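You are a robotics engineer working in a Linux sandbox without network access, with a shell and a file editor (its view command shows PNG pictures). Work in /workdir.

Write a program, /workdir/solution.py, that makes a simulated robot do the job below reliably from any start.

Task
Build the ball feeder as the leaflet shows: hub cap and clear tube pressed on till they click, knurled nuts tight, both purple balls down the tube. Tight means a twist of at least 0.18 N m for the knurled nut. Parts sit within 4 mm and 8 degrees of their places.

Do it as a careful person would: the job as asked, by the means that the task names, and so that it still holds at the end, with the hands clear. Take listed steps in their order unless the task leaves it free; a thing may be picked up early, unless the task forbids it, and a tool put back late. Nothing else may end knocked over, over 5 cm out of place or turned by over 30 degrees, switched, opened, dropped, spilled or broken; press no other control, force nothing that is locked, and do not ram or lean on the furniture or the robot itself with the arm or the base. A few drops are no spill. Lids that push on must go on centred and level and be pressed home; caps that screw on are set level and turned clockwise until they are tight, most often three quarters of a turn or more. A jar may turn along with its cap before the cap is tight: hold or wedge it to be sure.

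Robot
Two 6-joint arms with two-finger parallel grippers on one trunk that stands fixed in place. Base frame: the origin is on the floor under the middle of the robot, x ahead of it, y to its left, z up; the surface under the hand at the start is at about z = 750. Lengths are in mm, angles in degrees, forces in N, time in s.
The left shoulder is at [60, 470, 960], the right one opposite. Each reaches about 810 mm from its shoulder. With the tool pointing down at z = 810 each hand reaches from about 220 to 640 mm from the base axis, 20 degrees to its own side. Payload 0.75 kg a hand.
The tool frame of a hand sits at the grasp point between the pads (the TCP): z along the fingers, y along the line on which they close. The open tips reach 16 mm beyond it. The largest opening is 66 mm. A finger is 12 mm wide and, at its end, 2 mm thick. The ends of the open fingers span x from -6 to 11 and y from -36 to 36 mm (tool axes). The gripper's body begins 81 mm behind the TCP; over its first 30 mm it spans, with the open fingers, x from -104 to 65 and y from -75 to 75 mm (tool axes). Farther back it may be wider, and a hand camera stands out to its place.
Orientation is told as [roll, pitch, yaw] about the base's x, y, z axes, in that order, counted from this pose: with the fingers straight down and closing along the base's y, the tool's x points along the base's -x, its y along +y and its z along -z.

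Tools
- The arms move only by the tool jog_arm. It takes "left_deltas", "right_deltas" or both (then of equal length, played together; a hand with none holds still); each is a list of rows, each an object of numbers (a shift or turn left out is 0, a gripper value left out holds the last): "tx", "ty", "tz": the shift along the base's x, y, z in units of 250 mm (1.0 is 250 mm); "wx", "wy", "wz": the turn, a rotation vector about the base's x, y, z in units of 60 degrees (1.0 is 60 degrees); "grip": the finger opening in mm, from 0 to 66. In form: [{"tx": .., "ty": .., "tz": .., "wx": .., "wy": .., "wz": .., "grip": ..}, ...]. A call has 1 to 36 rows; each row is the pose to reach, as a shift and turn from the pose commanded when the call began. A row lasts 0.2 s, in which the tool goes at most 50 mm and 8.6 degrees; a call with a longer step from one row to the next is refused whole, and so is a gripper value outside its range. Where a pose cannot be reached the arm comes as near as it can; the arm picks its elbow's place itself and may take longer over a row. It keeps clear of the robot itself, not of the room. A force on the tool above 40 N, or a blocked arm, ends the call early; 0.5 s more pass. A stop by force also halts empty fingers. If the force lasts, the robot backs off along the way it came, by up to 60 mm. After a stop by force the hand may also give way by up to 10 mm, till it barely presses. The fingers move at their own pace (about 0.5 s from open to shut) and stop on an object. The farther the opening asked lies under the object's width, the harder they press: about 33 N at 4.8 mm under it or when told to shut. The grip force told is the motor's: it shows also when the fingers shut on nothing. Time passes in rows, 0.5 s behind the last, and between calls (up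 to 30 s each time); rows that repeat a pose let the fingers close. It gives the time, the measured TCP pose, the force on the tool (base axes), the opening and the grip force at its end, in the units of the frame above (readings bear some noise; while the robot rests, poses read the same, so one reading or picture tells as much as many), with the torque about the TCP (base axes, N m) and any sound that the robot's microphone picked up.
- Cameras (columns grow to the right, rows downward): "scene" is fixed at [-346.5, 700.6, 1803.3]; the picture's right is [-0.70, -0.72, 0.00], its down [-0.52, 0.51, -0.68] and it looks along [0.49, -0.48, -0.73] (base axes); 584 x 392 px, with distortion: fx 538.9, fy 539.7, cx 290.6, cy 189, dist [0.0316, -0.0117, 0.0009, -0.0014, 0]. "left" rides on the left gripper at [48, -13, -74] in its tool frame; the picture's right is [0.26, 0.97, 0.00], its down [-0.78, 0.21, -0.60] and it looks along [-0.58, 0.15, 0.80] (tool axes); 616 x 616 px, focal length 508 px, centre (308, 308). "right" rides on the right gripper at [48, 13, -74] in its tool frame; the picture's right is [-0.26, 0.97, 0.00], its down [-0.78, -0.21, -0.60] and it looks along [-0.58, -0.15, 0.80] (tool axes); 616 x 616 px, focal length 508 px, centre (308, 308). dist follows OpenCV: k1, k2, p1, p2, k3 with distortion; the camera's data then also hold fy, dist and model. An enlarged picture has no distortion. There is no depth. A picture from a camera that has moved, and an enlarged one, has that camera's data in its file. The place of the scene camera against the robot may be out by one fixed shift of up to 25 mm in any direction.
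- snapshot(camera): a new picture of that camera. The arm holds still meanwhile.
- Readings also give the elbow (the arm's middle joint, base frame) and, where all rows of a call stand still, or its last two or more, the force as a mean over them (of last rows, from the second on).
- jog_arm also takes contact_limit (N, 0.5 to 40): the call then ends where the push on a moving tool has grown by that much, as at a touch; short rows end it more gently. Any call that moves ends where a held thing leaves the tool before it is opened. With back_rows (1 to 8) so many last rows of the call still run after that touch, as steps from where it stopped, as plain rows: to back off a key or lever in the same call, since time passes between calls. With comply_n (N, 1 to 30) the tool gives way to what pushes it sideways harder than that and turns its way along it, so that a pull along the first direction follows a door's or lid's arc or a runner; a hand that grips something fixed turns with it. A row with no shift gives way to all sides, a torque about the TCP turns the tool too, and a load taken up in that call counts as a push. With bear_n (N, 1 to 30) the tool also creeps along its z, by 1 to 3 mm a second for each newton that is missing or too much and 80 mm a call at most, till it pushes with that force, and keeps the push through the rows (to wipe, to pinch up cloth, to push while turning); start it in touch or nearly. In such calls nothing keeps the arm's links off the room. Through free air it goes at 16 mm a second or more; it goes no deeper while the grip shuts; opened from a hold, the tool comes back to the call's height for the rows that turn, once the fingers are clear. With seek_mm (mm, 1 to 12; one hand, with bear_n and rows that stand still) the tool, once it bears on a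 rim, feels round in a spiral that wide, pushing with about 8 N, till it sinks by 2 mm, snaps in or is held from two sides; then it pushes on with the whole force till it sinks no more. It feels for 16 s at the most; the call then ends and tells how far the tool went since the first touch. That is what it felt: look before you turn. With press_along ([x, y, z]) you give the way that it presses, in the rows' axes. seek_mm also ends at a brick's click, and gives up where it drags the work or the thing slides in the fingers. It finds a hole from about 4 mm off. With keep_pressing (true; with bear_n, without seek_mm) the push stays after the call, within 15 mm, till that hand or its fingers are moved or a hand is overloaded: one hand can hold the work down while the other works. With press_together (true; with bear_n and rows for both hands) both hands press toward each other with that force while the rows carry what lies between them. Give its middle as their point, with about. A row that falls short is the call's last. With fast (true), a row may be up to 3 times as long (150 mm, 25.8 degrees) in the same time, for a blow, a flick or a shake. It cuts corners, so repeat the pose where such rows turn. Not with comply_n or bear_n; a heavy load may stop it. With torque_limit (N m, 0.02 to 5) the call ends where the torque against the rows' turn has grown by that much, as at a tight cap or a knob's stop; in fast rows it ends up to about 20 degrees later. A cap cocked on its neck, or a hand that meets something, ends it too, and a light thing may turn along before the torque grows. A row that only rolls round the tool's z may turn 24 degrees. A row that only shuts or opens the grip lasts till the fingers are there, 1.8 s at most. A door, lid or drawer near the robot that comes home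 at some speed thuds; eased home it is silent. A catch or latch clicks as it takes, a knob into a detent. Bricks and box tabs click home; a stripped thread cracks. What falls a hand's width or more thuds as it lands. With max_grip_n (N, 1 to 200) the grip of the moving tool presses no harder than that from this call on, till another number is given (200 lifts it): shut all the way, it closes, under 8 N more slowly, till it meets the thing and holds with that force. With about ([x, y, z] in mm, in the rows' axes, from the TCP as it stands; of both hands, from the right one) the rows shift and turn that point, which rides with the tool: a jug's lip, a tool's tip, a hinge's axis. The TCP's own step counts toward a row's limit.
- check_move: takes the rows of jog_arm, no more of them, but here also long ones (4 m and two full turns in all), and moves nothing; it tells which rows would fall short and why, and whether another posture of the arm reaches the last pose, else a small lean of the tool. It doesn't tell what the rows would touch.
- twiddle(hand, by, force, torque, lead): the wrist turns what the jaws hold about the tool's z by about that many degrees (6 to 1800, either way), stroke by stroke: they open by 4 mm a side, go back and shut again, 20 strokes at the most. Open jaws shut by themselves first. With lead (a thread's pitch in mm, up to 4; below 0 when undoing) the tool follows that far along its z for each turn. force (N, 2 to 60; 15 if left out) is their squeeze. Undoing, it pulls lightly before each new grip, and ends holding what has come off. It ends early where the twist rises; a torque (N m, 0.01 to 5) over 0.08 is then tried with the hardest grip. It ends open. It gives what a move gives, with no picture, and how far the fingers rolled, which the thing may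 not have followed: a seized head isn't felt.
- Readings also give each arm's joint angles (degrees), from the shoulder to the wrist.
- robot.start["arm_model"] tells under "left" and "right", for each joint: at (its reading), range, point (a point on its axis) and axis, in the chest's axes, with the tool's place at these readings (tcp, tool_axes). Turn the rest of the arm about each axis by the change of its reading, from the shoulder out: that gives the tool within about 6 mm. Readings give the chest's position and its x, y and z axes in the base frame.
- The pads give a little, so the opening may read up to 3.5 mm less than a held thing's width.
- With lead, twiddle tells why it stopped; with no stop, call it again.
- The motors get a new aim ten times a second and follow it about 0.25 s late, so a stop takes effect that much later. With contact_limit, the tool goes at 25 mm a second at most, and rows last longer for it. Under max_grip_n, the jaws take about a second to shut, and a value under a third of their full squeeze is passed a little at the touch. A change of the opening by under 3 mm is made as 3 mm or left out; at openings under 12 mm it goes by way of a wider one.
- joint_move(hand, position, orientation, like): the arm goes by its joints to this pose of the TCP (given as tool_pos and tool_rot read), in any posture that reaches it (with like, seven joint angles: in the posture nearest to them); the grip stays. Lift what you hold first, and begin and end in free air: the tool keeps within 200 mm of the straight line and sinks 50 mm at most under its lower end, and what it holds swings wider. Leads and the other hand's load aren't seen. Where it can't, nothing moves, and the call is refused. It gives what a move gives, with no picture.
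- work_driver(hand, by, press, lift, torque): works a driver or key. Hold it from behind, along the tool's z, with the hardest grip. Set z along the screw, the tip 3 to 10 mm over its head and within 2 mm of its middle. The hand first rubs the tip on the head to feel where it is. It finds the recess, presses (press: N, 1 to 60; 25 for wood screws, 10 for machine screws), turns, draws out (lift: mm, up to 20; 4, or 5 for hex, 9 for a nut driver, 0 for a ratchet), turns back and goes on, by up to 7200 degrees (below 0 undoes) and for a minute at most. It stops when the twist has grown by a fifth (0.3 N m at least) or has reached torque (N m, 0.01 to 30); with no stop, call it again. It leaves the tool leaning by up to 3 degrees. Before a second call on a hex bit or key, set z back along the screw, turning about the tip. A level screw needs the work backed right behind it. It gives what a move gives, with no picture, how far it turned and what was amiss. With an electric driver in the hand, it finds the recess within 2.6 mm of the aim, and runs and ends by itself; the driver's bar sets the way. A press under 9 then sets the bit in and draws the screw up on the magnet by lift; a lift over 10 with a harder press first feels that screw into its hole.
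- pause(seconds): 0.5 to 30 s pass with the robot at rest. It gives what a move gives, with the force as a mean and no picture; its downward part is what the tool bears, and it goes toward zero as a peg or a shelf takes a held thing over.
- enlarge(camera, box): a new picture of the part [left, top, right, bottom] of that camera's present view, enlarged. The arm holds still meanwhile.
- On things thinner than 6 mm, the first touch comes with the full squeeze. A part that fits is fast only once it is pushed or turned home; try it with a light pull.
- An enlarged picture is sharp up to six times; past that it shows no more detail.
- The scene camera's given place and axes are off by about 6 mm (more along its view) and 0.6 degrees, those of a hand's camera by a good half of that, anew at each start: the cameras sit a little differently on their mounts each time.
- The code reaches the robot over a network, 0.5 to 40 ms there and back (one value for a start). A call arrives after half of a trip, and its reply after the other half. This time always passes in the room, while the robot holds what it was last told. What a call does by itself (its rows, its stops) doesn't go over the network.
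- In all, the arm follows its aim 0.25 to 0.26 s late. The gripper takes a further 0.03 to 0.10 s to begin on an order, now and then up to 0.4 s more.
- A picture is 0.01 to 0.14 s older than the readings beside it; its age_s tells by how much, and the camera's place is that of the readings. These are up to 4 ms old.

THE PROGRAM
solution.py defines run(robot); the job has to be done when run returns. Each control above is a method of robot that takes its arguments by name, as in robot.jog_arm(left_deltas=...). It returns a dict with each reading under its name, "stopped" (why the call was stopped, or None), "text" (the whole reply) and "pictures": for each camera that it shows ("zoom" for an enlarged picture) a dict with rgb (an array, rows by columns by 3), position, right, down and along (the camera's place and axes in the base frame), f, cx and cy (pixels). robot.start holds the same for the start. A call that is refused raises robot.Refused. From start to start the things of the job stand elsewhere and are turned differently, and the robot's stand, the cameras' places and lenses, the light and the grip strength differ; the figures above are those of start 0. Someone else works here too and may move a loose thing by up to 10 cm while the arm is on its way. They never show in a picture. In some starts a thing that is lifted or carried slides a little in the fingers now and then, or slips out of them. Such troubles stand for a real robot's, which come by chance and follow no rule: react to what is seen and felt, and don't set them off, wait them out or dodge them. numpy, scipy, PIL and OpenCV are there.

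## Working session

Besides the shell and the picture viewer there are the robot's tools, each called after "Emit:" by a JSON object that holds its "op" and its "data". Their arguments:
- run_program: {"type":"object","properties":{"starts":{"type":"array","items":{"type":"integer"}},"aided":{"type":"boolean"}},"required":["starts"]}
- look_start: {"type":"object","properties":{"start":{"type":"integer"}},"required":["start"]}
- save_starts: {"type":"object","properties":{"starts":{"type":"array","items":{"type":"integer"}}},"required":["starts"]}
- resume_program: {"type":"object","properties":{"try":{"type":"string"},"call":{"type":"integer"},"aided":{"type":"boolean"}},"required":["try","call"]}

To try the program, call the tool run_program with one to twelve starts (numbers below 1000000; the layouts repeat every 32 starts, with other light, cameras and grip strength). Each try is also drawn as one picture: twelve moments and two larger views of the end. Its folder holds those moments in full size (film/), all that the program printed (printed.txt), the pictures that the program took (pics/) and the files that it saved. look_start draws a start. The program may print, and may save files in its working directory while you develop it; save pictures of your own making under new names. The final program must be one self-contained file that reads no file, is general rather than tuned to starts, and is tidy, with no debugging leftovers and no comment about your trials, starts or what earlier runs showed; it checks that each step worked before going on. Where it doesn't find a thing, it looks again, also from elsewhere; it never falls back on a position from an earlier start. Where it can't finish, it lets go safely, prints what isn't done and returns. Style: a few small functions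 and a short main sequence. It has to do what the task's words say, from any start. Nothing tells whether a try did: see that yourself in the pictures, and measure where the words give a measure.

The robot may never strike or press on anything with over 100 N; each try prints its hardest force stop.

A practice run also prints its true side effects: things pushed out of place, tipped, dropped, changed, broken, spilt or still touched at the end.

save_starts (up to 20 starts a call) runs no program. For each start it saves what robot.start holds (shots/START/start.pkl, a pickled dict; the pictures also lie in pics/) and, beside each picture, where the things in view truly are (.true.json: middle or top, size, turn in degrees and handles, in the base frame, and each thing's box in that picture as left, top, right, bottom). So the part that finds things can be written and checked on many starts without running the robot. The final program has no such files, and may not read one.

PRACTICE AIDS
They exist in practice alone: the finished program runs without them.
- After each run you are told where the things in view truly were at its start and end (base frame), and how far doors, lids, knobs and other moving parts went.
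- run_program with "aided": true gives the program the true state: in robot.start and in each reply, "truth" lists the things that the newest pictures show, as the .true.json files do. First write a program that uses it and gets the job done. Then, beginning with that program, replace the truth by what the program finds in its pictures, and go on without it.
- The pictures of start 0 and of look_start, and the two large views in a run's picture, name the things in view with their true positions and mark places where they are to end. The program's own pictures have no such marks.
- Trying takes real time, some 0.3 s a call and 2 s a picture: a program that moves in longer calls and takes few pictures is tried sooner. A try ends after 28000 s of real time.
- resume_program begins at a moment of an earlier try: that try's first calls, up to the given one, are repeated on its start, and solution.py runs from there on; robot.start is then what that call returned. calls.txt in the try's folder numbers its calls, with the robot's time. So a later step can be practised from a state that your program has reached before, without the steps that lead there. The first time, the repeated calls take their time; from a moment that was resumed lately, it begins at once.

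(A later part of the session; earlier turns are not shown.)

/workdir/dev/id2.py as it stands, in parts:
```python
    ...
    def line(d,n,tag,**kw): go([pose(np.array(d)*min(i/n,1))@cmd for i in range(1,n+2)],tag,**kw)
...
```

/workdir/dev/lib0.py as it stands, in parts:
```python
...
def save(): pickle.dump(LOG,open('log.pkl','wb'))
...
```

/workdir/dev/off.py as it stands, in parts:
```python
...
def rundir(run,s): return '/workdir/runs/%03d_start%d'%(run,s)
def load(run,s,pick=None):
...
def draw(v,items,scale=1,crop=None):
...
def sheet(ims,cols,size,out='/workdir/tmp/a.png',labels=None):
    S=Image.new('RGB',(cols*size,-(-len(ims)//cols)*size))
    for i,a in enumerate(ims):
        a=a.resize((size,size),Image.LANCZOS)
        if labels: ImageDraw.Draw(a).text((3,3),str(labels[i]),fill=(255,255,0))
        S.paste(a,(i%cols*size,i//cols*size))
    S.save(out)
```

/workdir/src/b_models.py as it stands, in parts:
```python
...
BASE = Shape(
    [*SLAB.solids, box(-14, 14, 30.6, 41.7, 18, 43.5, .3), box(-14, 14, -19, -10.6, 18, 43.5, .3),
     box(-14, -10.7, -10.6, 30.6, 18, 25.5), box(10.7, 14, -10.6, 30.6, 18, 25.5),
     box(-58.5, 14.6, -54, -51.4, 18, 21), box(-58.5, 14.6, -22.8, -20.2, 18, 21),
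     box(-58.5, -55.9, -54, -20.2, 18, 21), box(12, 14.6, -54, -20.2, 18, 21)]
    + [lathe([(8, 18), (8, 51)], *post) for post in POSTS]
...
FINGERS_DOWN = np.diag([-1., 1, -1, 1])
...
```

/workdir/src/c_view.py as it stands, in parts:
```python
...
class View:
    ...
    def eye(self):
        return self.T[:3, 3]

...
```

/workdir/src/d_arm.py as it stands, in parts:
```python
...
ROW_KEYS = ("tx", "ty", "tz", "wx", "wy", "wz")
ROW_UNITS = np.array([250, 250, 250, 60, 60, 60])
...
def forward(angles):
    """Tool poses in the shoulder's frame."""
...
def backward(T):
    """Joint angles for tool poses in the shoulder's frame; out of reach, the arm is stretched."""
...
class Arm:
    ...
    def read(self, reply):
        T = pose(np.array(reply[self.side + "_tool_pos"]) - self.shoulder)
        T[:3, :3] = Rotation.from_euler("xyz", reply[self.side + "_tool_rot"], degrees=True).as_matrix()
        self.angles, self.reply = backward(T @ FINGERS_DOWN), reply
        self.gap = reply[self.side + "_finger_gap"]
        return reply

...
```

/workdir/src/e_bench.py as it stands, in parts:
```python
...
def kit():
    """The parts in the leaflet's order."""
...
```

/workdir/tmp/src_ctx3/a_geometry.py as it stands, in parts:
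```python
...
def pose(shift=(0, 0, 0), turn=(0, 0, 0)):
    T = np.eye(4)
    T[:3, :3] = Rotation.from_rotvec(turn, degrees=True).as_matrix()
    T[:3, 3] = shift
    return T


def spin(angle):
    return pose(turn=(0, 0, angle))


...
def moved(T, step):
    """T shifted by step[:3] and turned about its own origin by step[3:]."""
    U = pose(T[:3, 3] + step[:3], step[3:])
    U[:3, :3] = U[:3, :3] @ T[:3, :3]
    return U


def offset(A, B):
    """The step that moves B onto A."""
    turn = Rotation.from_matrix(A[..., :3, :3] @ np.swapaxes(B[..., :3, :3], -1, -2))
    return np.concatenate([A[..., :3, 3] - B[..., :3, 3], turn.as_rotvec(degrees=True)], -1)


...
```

View /workdir/tmp/a.png

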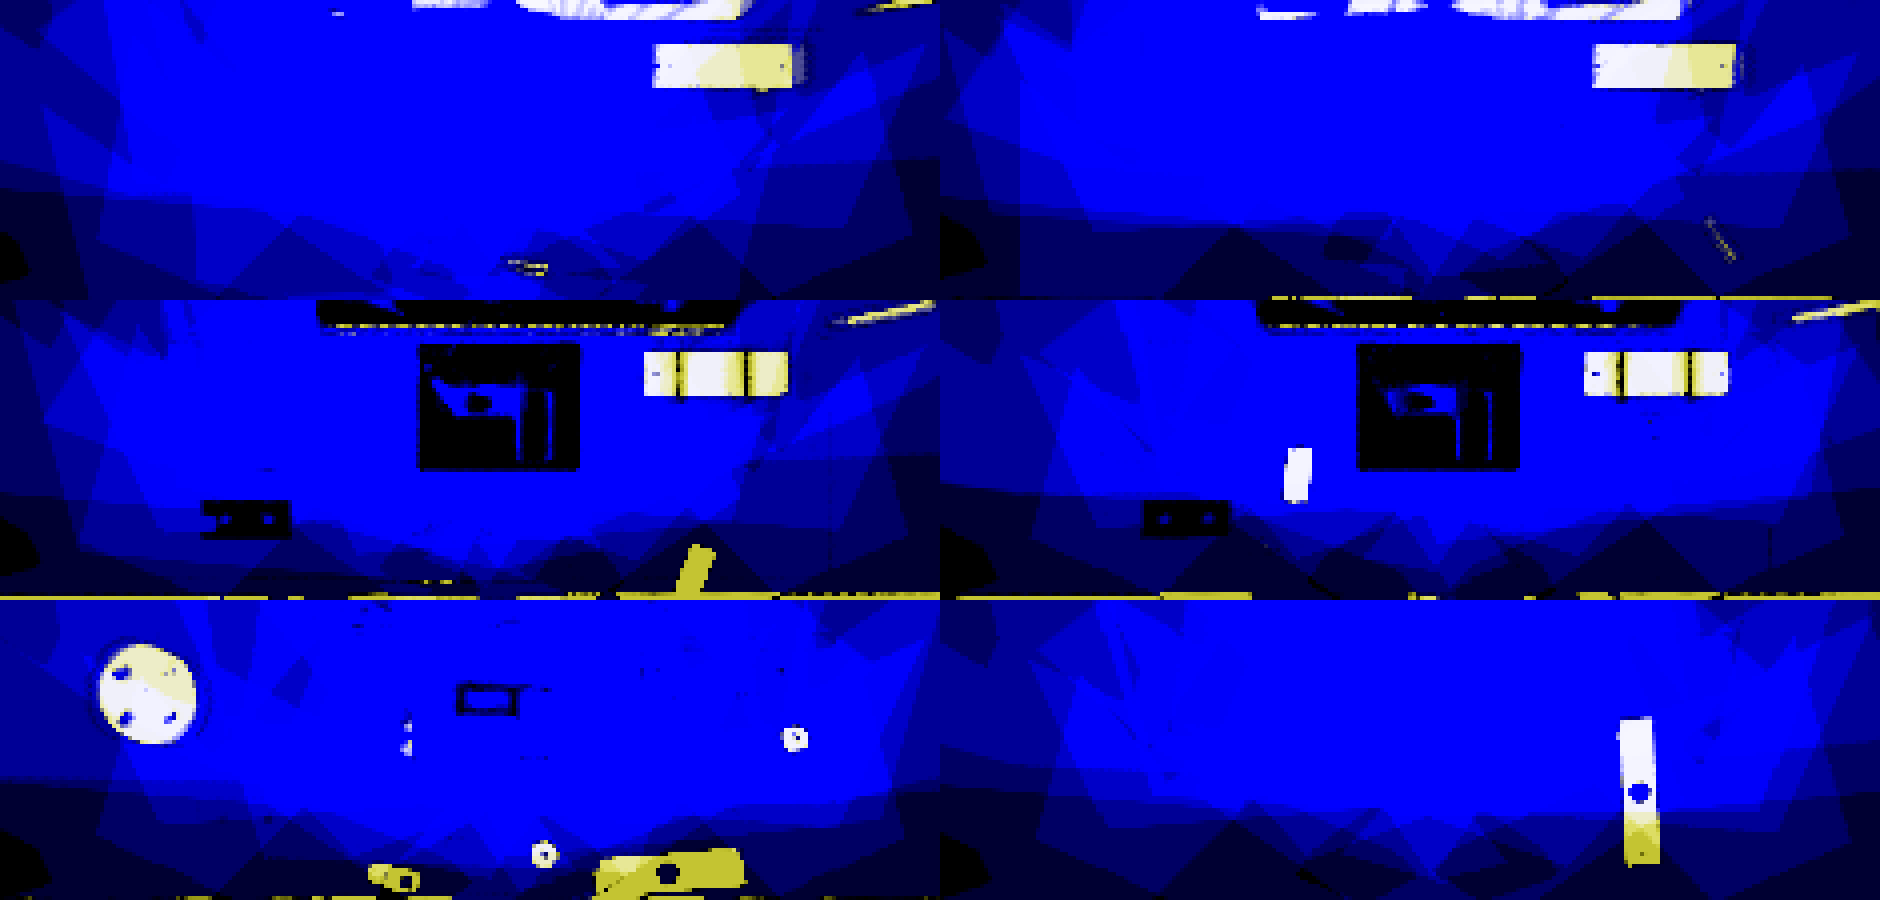

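```bash
cd /workdir && cat >> dev/off.py <<'EOF'
def plots(panels,cols,w=620,h=130,out='/workdir/tmp/a.png'):
    S=Image.new('RGB',(cols*w,-(-len(panels)//cols)*h),'white'); d=ImageDraw.Draw(S)
    for i,(name,series) in enumerate(panels):
        x0,y0=i%cols*w,i//cols*h; lo=min(np.min(s) for s in series); hi=max(np.max(s) for s in series)+1e-9
        d.rectangle((x0,y0,x0+w-1,y0+h-1),outline='grey'); d.text((x0+3,y0+2),'%s %.2f..%.2f'%(name,lo,hi),fill='black')
        for s,col in zip(series,('blue','red','green','orange')):
            P=[(x0+10+k*(w-20)/max(len(s)-1,1),y0+h-6-(v-lo)/(hi-lo)*(h-20)) for k,v in enumerate(s)]; d.line(P,fill=col)
            if col=='red':
                for x,y in P: d.ellipse((x-1,y-1,x+1,y+1),fill=col)
    S.save(out)
def rd(r,side):
    T=pose(np.array(r[side+'_tool_pos'])-(60,470 if side=='left' else -470,960)); T[:3,:3]=Rotation.from_euler('xyz',r[side+'_tool_rot'],degrees=True).as_matrix(); return T@FINGERS_DOWN
EOF
cat > dev/j2.py <<'EOF'
exec(open('/workdir/dev/off.py').read())
P=[[],[]]
for c,s in enumerate((0,3)):
    rec=pickle.load(open(rundir(13,s)+'/rec.pkl','rb')); side='left'; cmd=rd(rec['calls'][0][3],side); C=[];R=[]
    for n,name,kw,r in rec['calls'][1:125]:
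        row=kw[side+'_deltas'][-1]; cmd=moved(cmd,np.array([row[k] for k in ROW_KEYS])*ROW_UNITS); C.append(cmd); R.append(rd(r,side))
    C=np.array(C);R=np.array(R); Z=spin(44.6)[:3,:3]
    for k in range(3): P[c].append((['radial','tang','z'][k],[(C[:,:3,3]@Z.T)[:,k],(R[:,:3,3]@Z.T)[:,k]]))
    for k in range(6): P[c].append(('j%d'%(k+1),[backward(C)[:,k],backward(R)[:,k]]))
plots([p for ab in zip(*P) for p in ab],2)
EOF
python3 dev/j2.py
```

```text
(no output)
```

View /workdir/tmp/a.png

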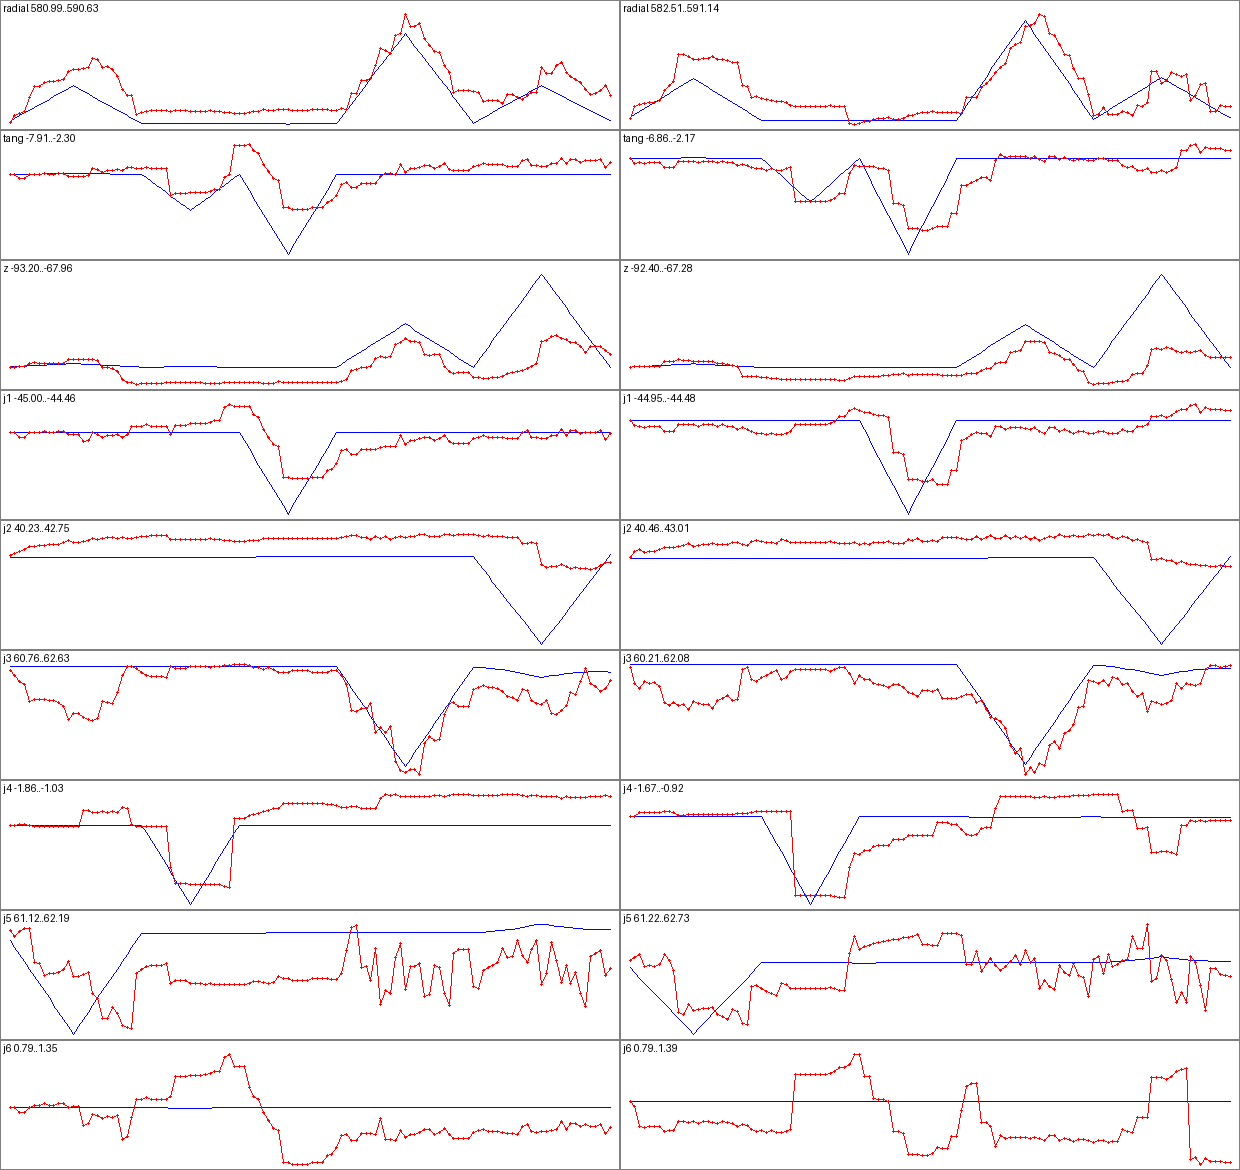

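```bash
cd /workdir && grep "   look" runs/011_start0/log.txt | awk '{printf "%s:",$1; $1="";$2="";$3=""; printf "%s |",$0; if(NR%3==0) print ""}' | sed 's/  */ /g' | tail -27; cat >> dev/off.py <<'EOF'
def scene(v):
    r=v.rec; K=kit(); it=[(BASE,r['base'],(255,0,255))] if 'base' in r else []
    for k,(T,h) in enumerate(r.get('parts',[])):
        if r['held'] is not None and r['held']==k and T is None and h is not None: it.append((K[k].kind.shape,r['tool']@h,(255,0,0)))
        elif T is not None: it.append((K[k].kind.shape,T,(0,255,255)))
    return it
def show(run,s,ns,cols=3,size=616,box=None,over=True):
    rec,V=load(run,s,lambda k,r:r['n'] in ns); ims=[draw(v,scene(v) if over else [],1 if box is None else 2) for v in V]
    if box: ims=[im.crop([2*x for x in box]) for im in ims]
    sheet(ims,cols,size,labels=[v.rec['n'] for v in V])
EOF
python3 -c "
exec(open('/workdir/dev/off.py').read())
show(11,0,(171,173,214,307,309,312),3,560)"
```

```text
41: [-0.26 -0.3 -0.17 0.01 -0.04 0.04] |43: [ 0.18 -0.36 0.25 0.08 0.01 -0.01] |45: [-0.22 -0.35 -0.2 0. 0.02 0.02] |
48: [-3.46 0.3 4.09 0.11 0.01 0.12] |50: [ 0.33 -0.09 0.04 -0.02 0.07 0.01] |52: [ 0.12 0.36 0.12 -0.06 0.01 0.03] |
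54: [ 0.21 -0.96 -0.46 0.15 0.02 0.04] |56: [ 0.63 -0.11 0.17 0.04 0.09 0.04] |59: [ 0.09 -0.04 -0.05 -0.01 0.04 -0.05] |
61: [ 0.12 0.09 0.27 -0.06 0.04 -0. ] |63: [-0.08 0.09 0.15 0.02 0. -0. ] |65: [-0.03 0.01 0.02 0. -0.01 0.01] |
71: [-0.06 0.51 0.14 0.04 -0.04 -0. ] |73: [ 0.01 -0.16 -0.32 0.02 0.01 -0. ] |80: [-0.24 0.1 -0.19 0. -0.02 -0.01] |
82: [-0.08 0.01 0.19 0.02 -0.04 0.02] |84: [ 0.07 0.24 -0.6 -0.07 0.02 -0.02] |86: [0.39 0.1 0.79 0.03 0.12 0. ] |
88: [-0.02 -0.29 0.01 0.06 0.01 0.01] |94: [-0.06 -0.46 0.25 0.12 -0.1 -0.04] |96: [-0.37 -0.15 0.22 0.07 -0.08 -0.01] |
101: [-0.21 -0.24 0.18 0.04 -0.02 -0. ] |103: [-0.02 -0.12 -0.06 0.01 -0.07 0.02] |105: [ 0.07 -0.04 0.05 0.03 -0.02 0.01] |
116: [ 0.28 -0.33 -0.19 0.1 0.09 -0.02] |119: [ 0.01 0.03 -0.48 0.02 0.03 0.01] |121: [ 0.48 0.14 0.52 -0.03 0.05 0.01] |
123: [-0.07 -0.13 -0.55 -0.04 0.21 0.08] |125: [ 0.13 -0.14 -0.13 0.04 0.03 0.03] |132: [ 0.04 0.51 0.27 -0.04 -0.07 -0.02] |
134: [-0.02 0.28 0.23 -0.04 -0.01 0.03] |143: [-0.2 0.17 -0.08 -0.03 -0.05 0.02] |145: [ 0.09 0.04 0.08 0.03 -0.01 -0.02] |
147: [-0.09 -0.01 -0.27 -0.03 -0.01 0.02] |155: [ 0.12 -0.25 -0.01 0.04 0.01 -0.03] |158: [ 0.27 0.29 -0.02 -0.05 0.03 0.02] |
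161: [ 0.66 -0.53 0.1 0.12 0.09 0.04] |163: [ 0.02 0.1 0.56 -0.05 0.05 0.03] |165: [-0.08 0.21 0.27 -0.04 0.06 0.09] |
171: [-1.04 -0.09 -0.38 0.1 -0.11 -0.1 ] |173: [-0.65 0.19 0.13 -0.02 -0.08 -0.05] |183: [-0.26 -0.23 -0.21 0.04 -0.02 0.01] |
186: [-0.07 0.34 -0.03 -0.11 -0. -0.05] |188: [ 0.02 -0.29 0.02 0.03 -0.06 0.01] |191: [ 0.33 0.08 -0.2 0.07 0.13 -0.01] |
193: [-0.02 -0.1 -0.28 0. 0.06 -0. ] |202: [-0.2 0.23 0.19 -0.01 -0.03 0.03] |204: [ 0.01 -0.03 0.35 0. -0.04 0. ] |
207: [ 0.18 0.09 0.17 0.01 -0.04 -0.01] |214: [-0.06 0.02 0.09 0.01 0.01 -0.01] |217: [-0.23 -0.49 -0.41 0.09 -0.09 0.02] |
219: [ 0.08 -0.32 -0.29 0.04 -0.06 0.02] |221: [ 0.28 -0.41 -0.15 0.17 0.17 0.07] |223: [-0.08 0.06 0.37 0.05 0.02 -0.03] |
229: [ 0.18 -0.47 0.36 0.09 -0.02 -0.04] |231: [ 0.02 -0.36 -0.21 0.06 0. -0.01] |243: [ 0.19 -0.52 0.32 0.12 0.04 -0.03] |
245: [ 0.08 -0.98 0.17 0.19 0.01 0.04] |247: [-0.17 -0.06 0.16 -0.03 -0.06 0. ] |249: [ 0.45 0.06 0.6 0.03 -0.07 0.01] |
251: [ 0.02 -0.17 0.28 0.05 -0.05 -0.01] |258: [ 0.27 0.72 -0.11 -0.07 -0.07 -0.11] |260: [-0.14 0.12 0.18 -0.01 -0.01 -0.03] |
264: [-0.22 0.05 -0.28 -0.01 -0.02 -0.01] |267: [ 0.11 -0.26 -0.15 0. -0.01 0.02] |269: [ 0.22 0.24 0.25 -0.08 0.05 -0. ] |
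271: [-0.48 0.08 -0.06 0.01 -0.07 0.05] |274: [ 0.09 0.05 -0.3 0.05 0.02 -0. ] |276: [ 0.27 -0.3 0.03 0.14 -0.02 -0.01] |
284: [ 0.13 0.14 -0.2 -0.03 0.02 0.02] |286: [ 0.16 0.27 0.07 -0.02 0.01 -0.01] |293: [-0.12 0.01 0.05 -0.01 -0.02 0.01] |
295: [ 0.08 0.16 -0.01 -0.02 -0.01 0. ] |297: [-0.14 0.77 0.32 -0.13 0.03 -0.03] |299: [ 0.72 0.67 0.39 -0.15 0.08 -0.01] |
301: [ 0.55 0.01 0.34 -0.02 0.12 -0.03] |307: [-0.1 0.73 -0.83 0.06 0.11 0. ] |309: [ 0.02 0.57 -1.07 -0.18 -0. 0.05] |
312: [ 0.03 0.52 -0.45 -0.13 0.03 0. ] |
```

View /workdir/tmp/a.png

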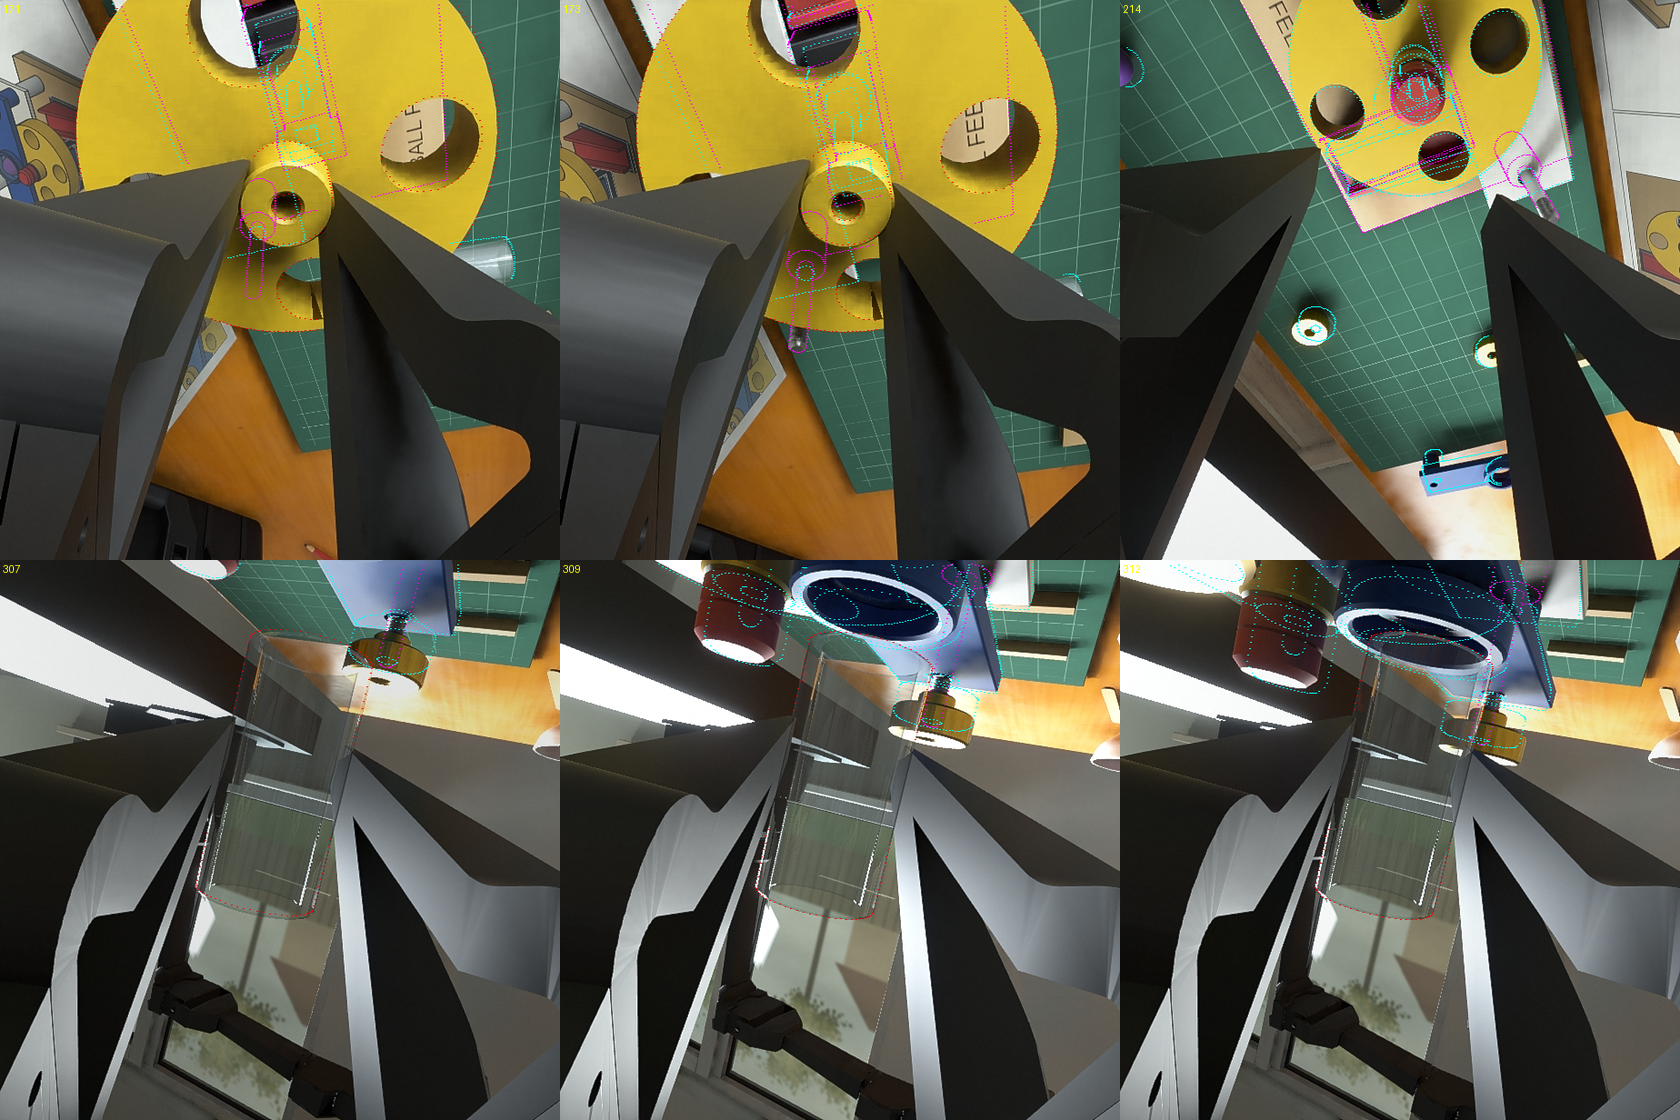

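```bash
cd /workdir && cat > dev/j3.py <<'EOF'
exec(open('/workdir/dev/off.py').read())
def table(run,s):
    rec=pickle.load(open(rundir(run,s)+'/rec.pkl','rb')); st=pickle.load(open('/workdir/shots/%d/start.pkl'%(s%32),'rb')); cmd={k:rd(st,k) for k in('left','right')}; out=[]
    for n,name,kw,r in rec['calls']:
        if name!='jog_arm': continue
        if r['stopped']: break
        side='left' if 'left_deltas' in kw else 'right'; row=kw[side+'_deltas'][-1]
        cmd[side]=moved(cmd[side],np.array([row[k] for k in ROW_KEYS])*ROW_UNITS); q=backward(rd(r,side))
        J=offset(forward(q+.01*np.eye(6)),forward(q))/.01; J[:,:3]*=180/np.pi/1000
        out.append((n,side,q,q-backward(cmd[side]),J@np.r_[r[side+'_contact_force'],r[side+'_ft_torque']]))
    return out
if __name__=='__main__':
    T=table(11,0)
    for n,side,q,e,t in T:
        if n in (205,206,208,209,210,211,310,311,313): print(n,'err',e,'tau',t)
    for side in('left','right'):
        E=np.array([e for n,sd,q,e,t in T if sd==side]); Tq=np.array([t for n,sd,q,e,t in T if sd==side]); ok=np.array([sd==side for n,sd,q,e,t in T]); 
        dE,dT=np.diff(E,axis=0),np.diff(Tq,axis=0); Q=np.array([q for n,sd,q,e,t in T if sd==side]); near=norm(np.diff(Q,axis=0),axis=1)<12
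        print(side,[ (round(float(np.degrees(1)*np.sum(dT[near,j]**2)/np.sum(dT[near,j]*dE[near,j])),1), round(float(np.corrcoef(dT[near,j],dE[near,j])[0,1]),2)) for j in range(6)], Tq.std(0))
EOF
python3 dev/j3.py
```

```text
205 err [ 0.28  0.82 -1.25 -0.85  1.9   0.9 ] tau [-0.11 -0.73 -0.84  0.05 -0.3   0.03]
206 err [ 0.32  0.15 -0.98 -1.02  1.83  1.16] tau [-0.44 -0.94 -0.42 -0.12  0.13  0.02]
208 err [ 0.4  -0.06 -1.61 -0.55  1.61  0.8 ] tau [ 0.56 -5.69 -3.91  0.52 -0.81  0.07]
209 err [ 0.77 -1.31 -2.52 -0.27  1.69  1.05] tau [  0.01 -11.05  -7.98   0.44  -1.67   0.07]
210 err [ 0.69 -2.15 -2.9  -0.25  1.49  1.08] tau [  0.27 -15.43 -10.74   0.42  -2.02   0.09]
211 err [ 0.4   2.17 -0.83 -1.12  2.3   1.08] tau [ 0.17  1.2   0.07  0.06 -0.42 -0.03]
310 err [ 0.31  0.32 -0.91  0.43  1.48 -0.81] tau [ 0.48 -0.88 -0.55 -0.18  0.08  0.01]
311 err [ 0.42 -0.22 -1.26 -0.28  2.12 -1.36] tau [-0.11 -5.9  -1.93 -1.27  1.73 -0.03]
313 err [-0.71 -1.65 -2.47 -4.24  2.14 -0.23] tau [ -1.   -14.54  -9.25  -5.51   0.61   0.09]
left [(379.3, 0.29), (265.3, 0.68), (374.7, 0.56), (67.5, 0.87), (321.9, 0.34), (24.8, 0.27)] [0.28 2.46 1.74 0.51 0.65 0.03]
right [(1402.8, 0.16), (342.9, 0.45), (-1680.9, -0.16), (259.5, 0.18), (305.2, 0.55), (43.8, 0.13)] [0.33 0.95 1.15 0.11 0.8  0.02]
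```

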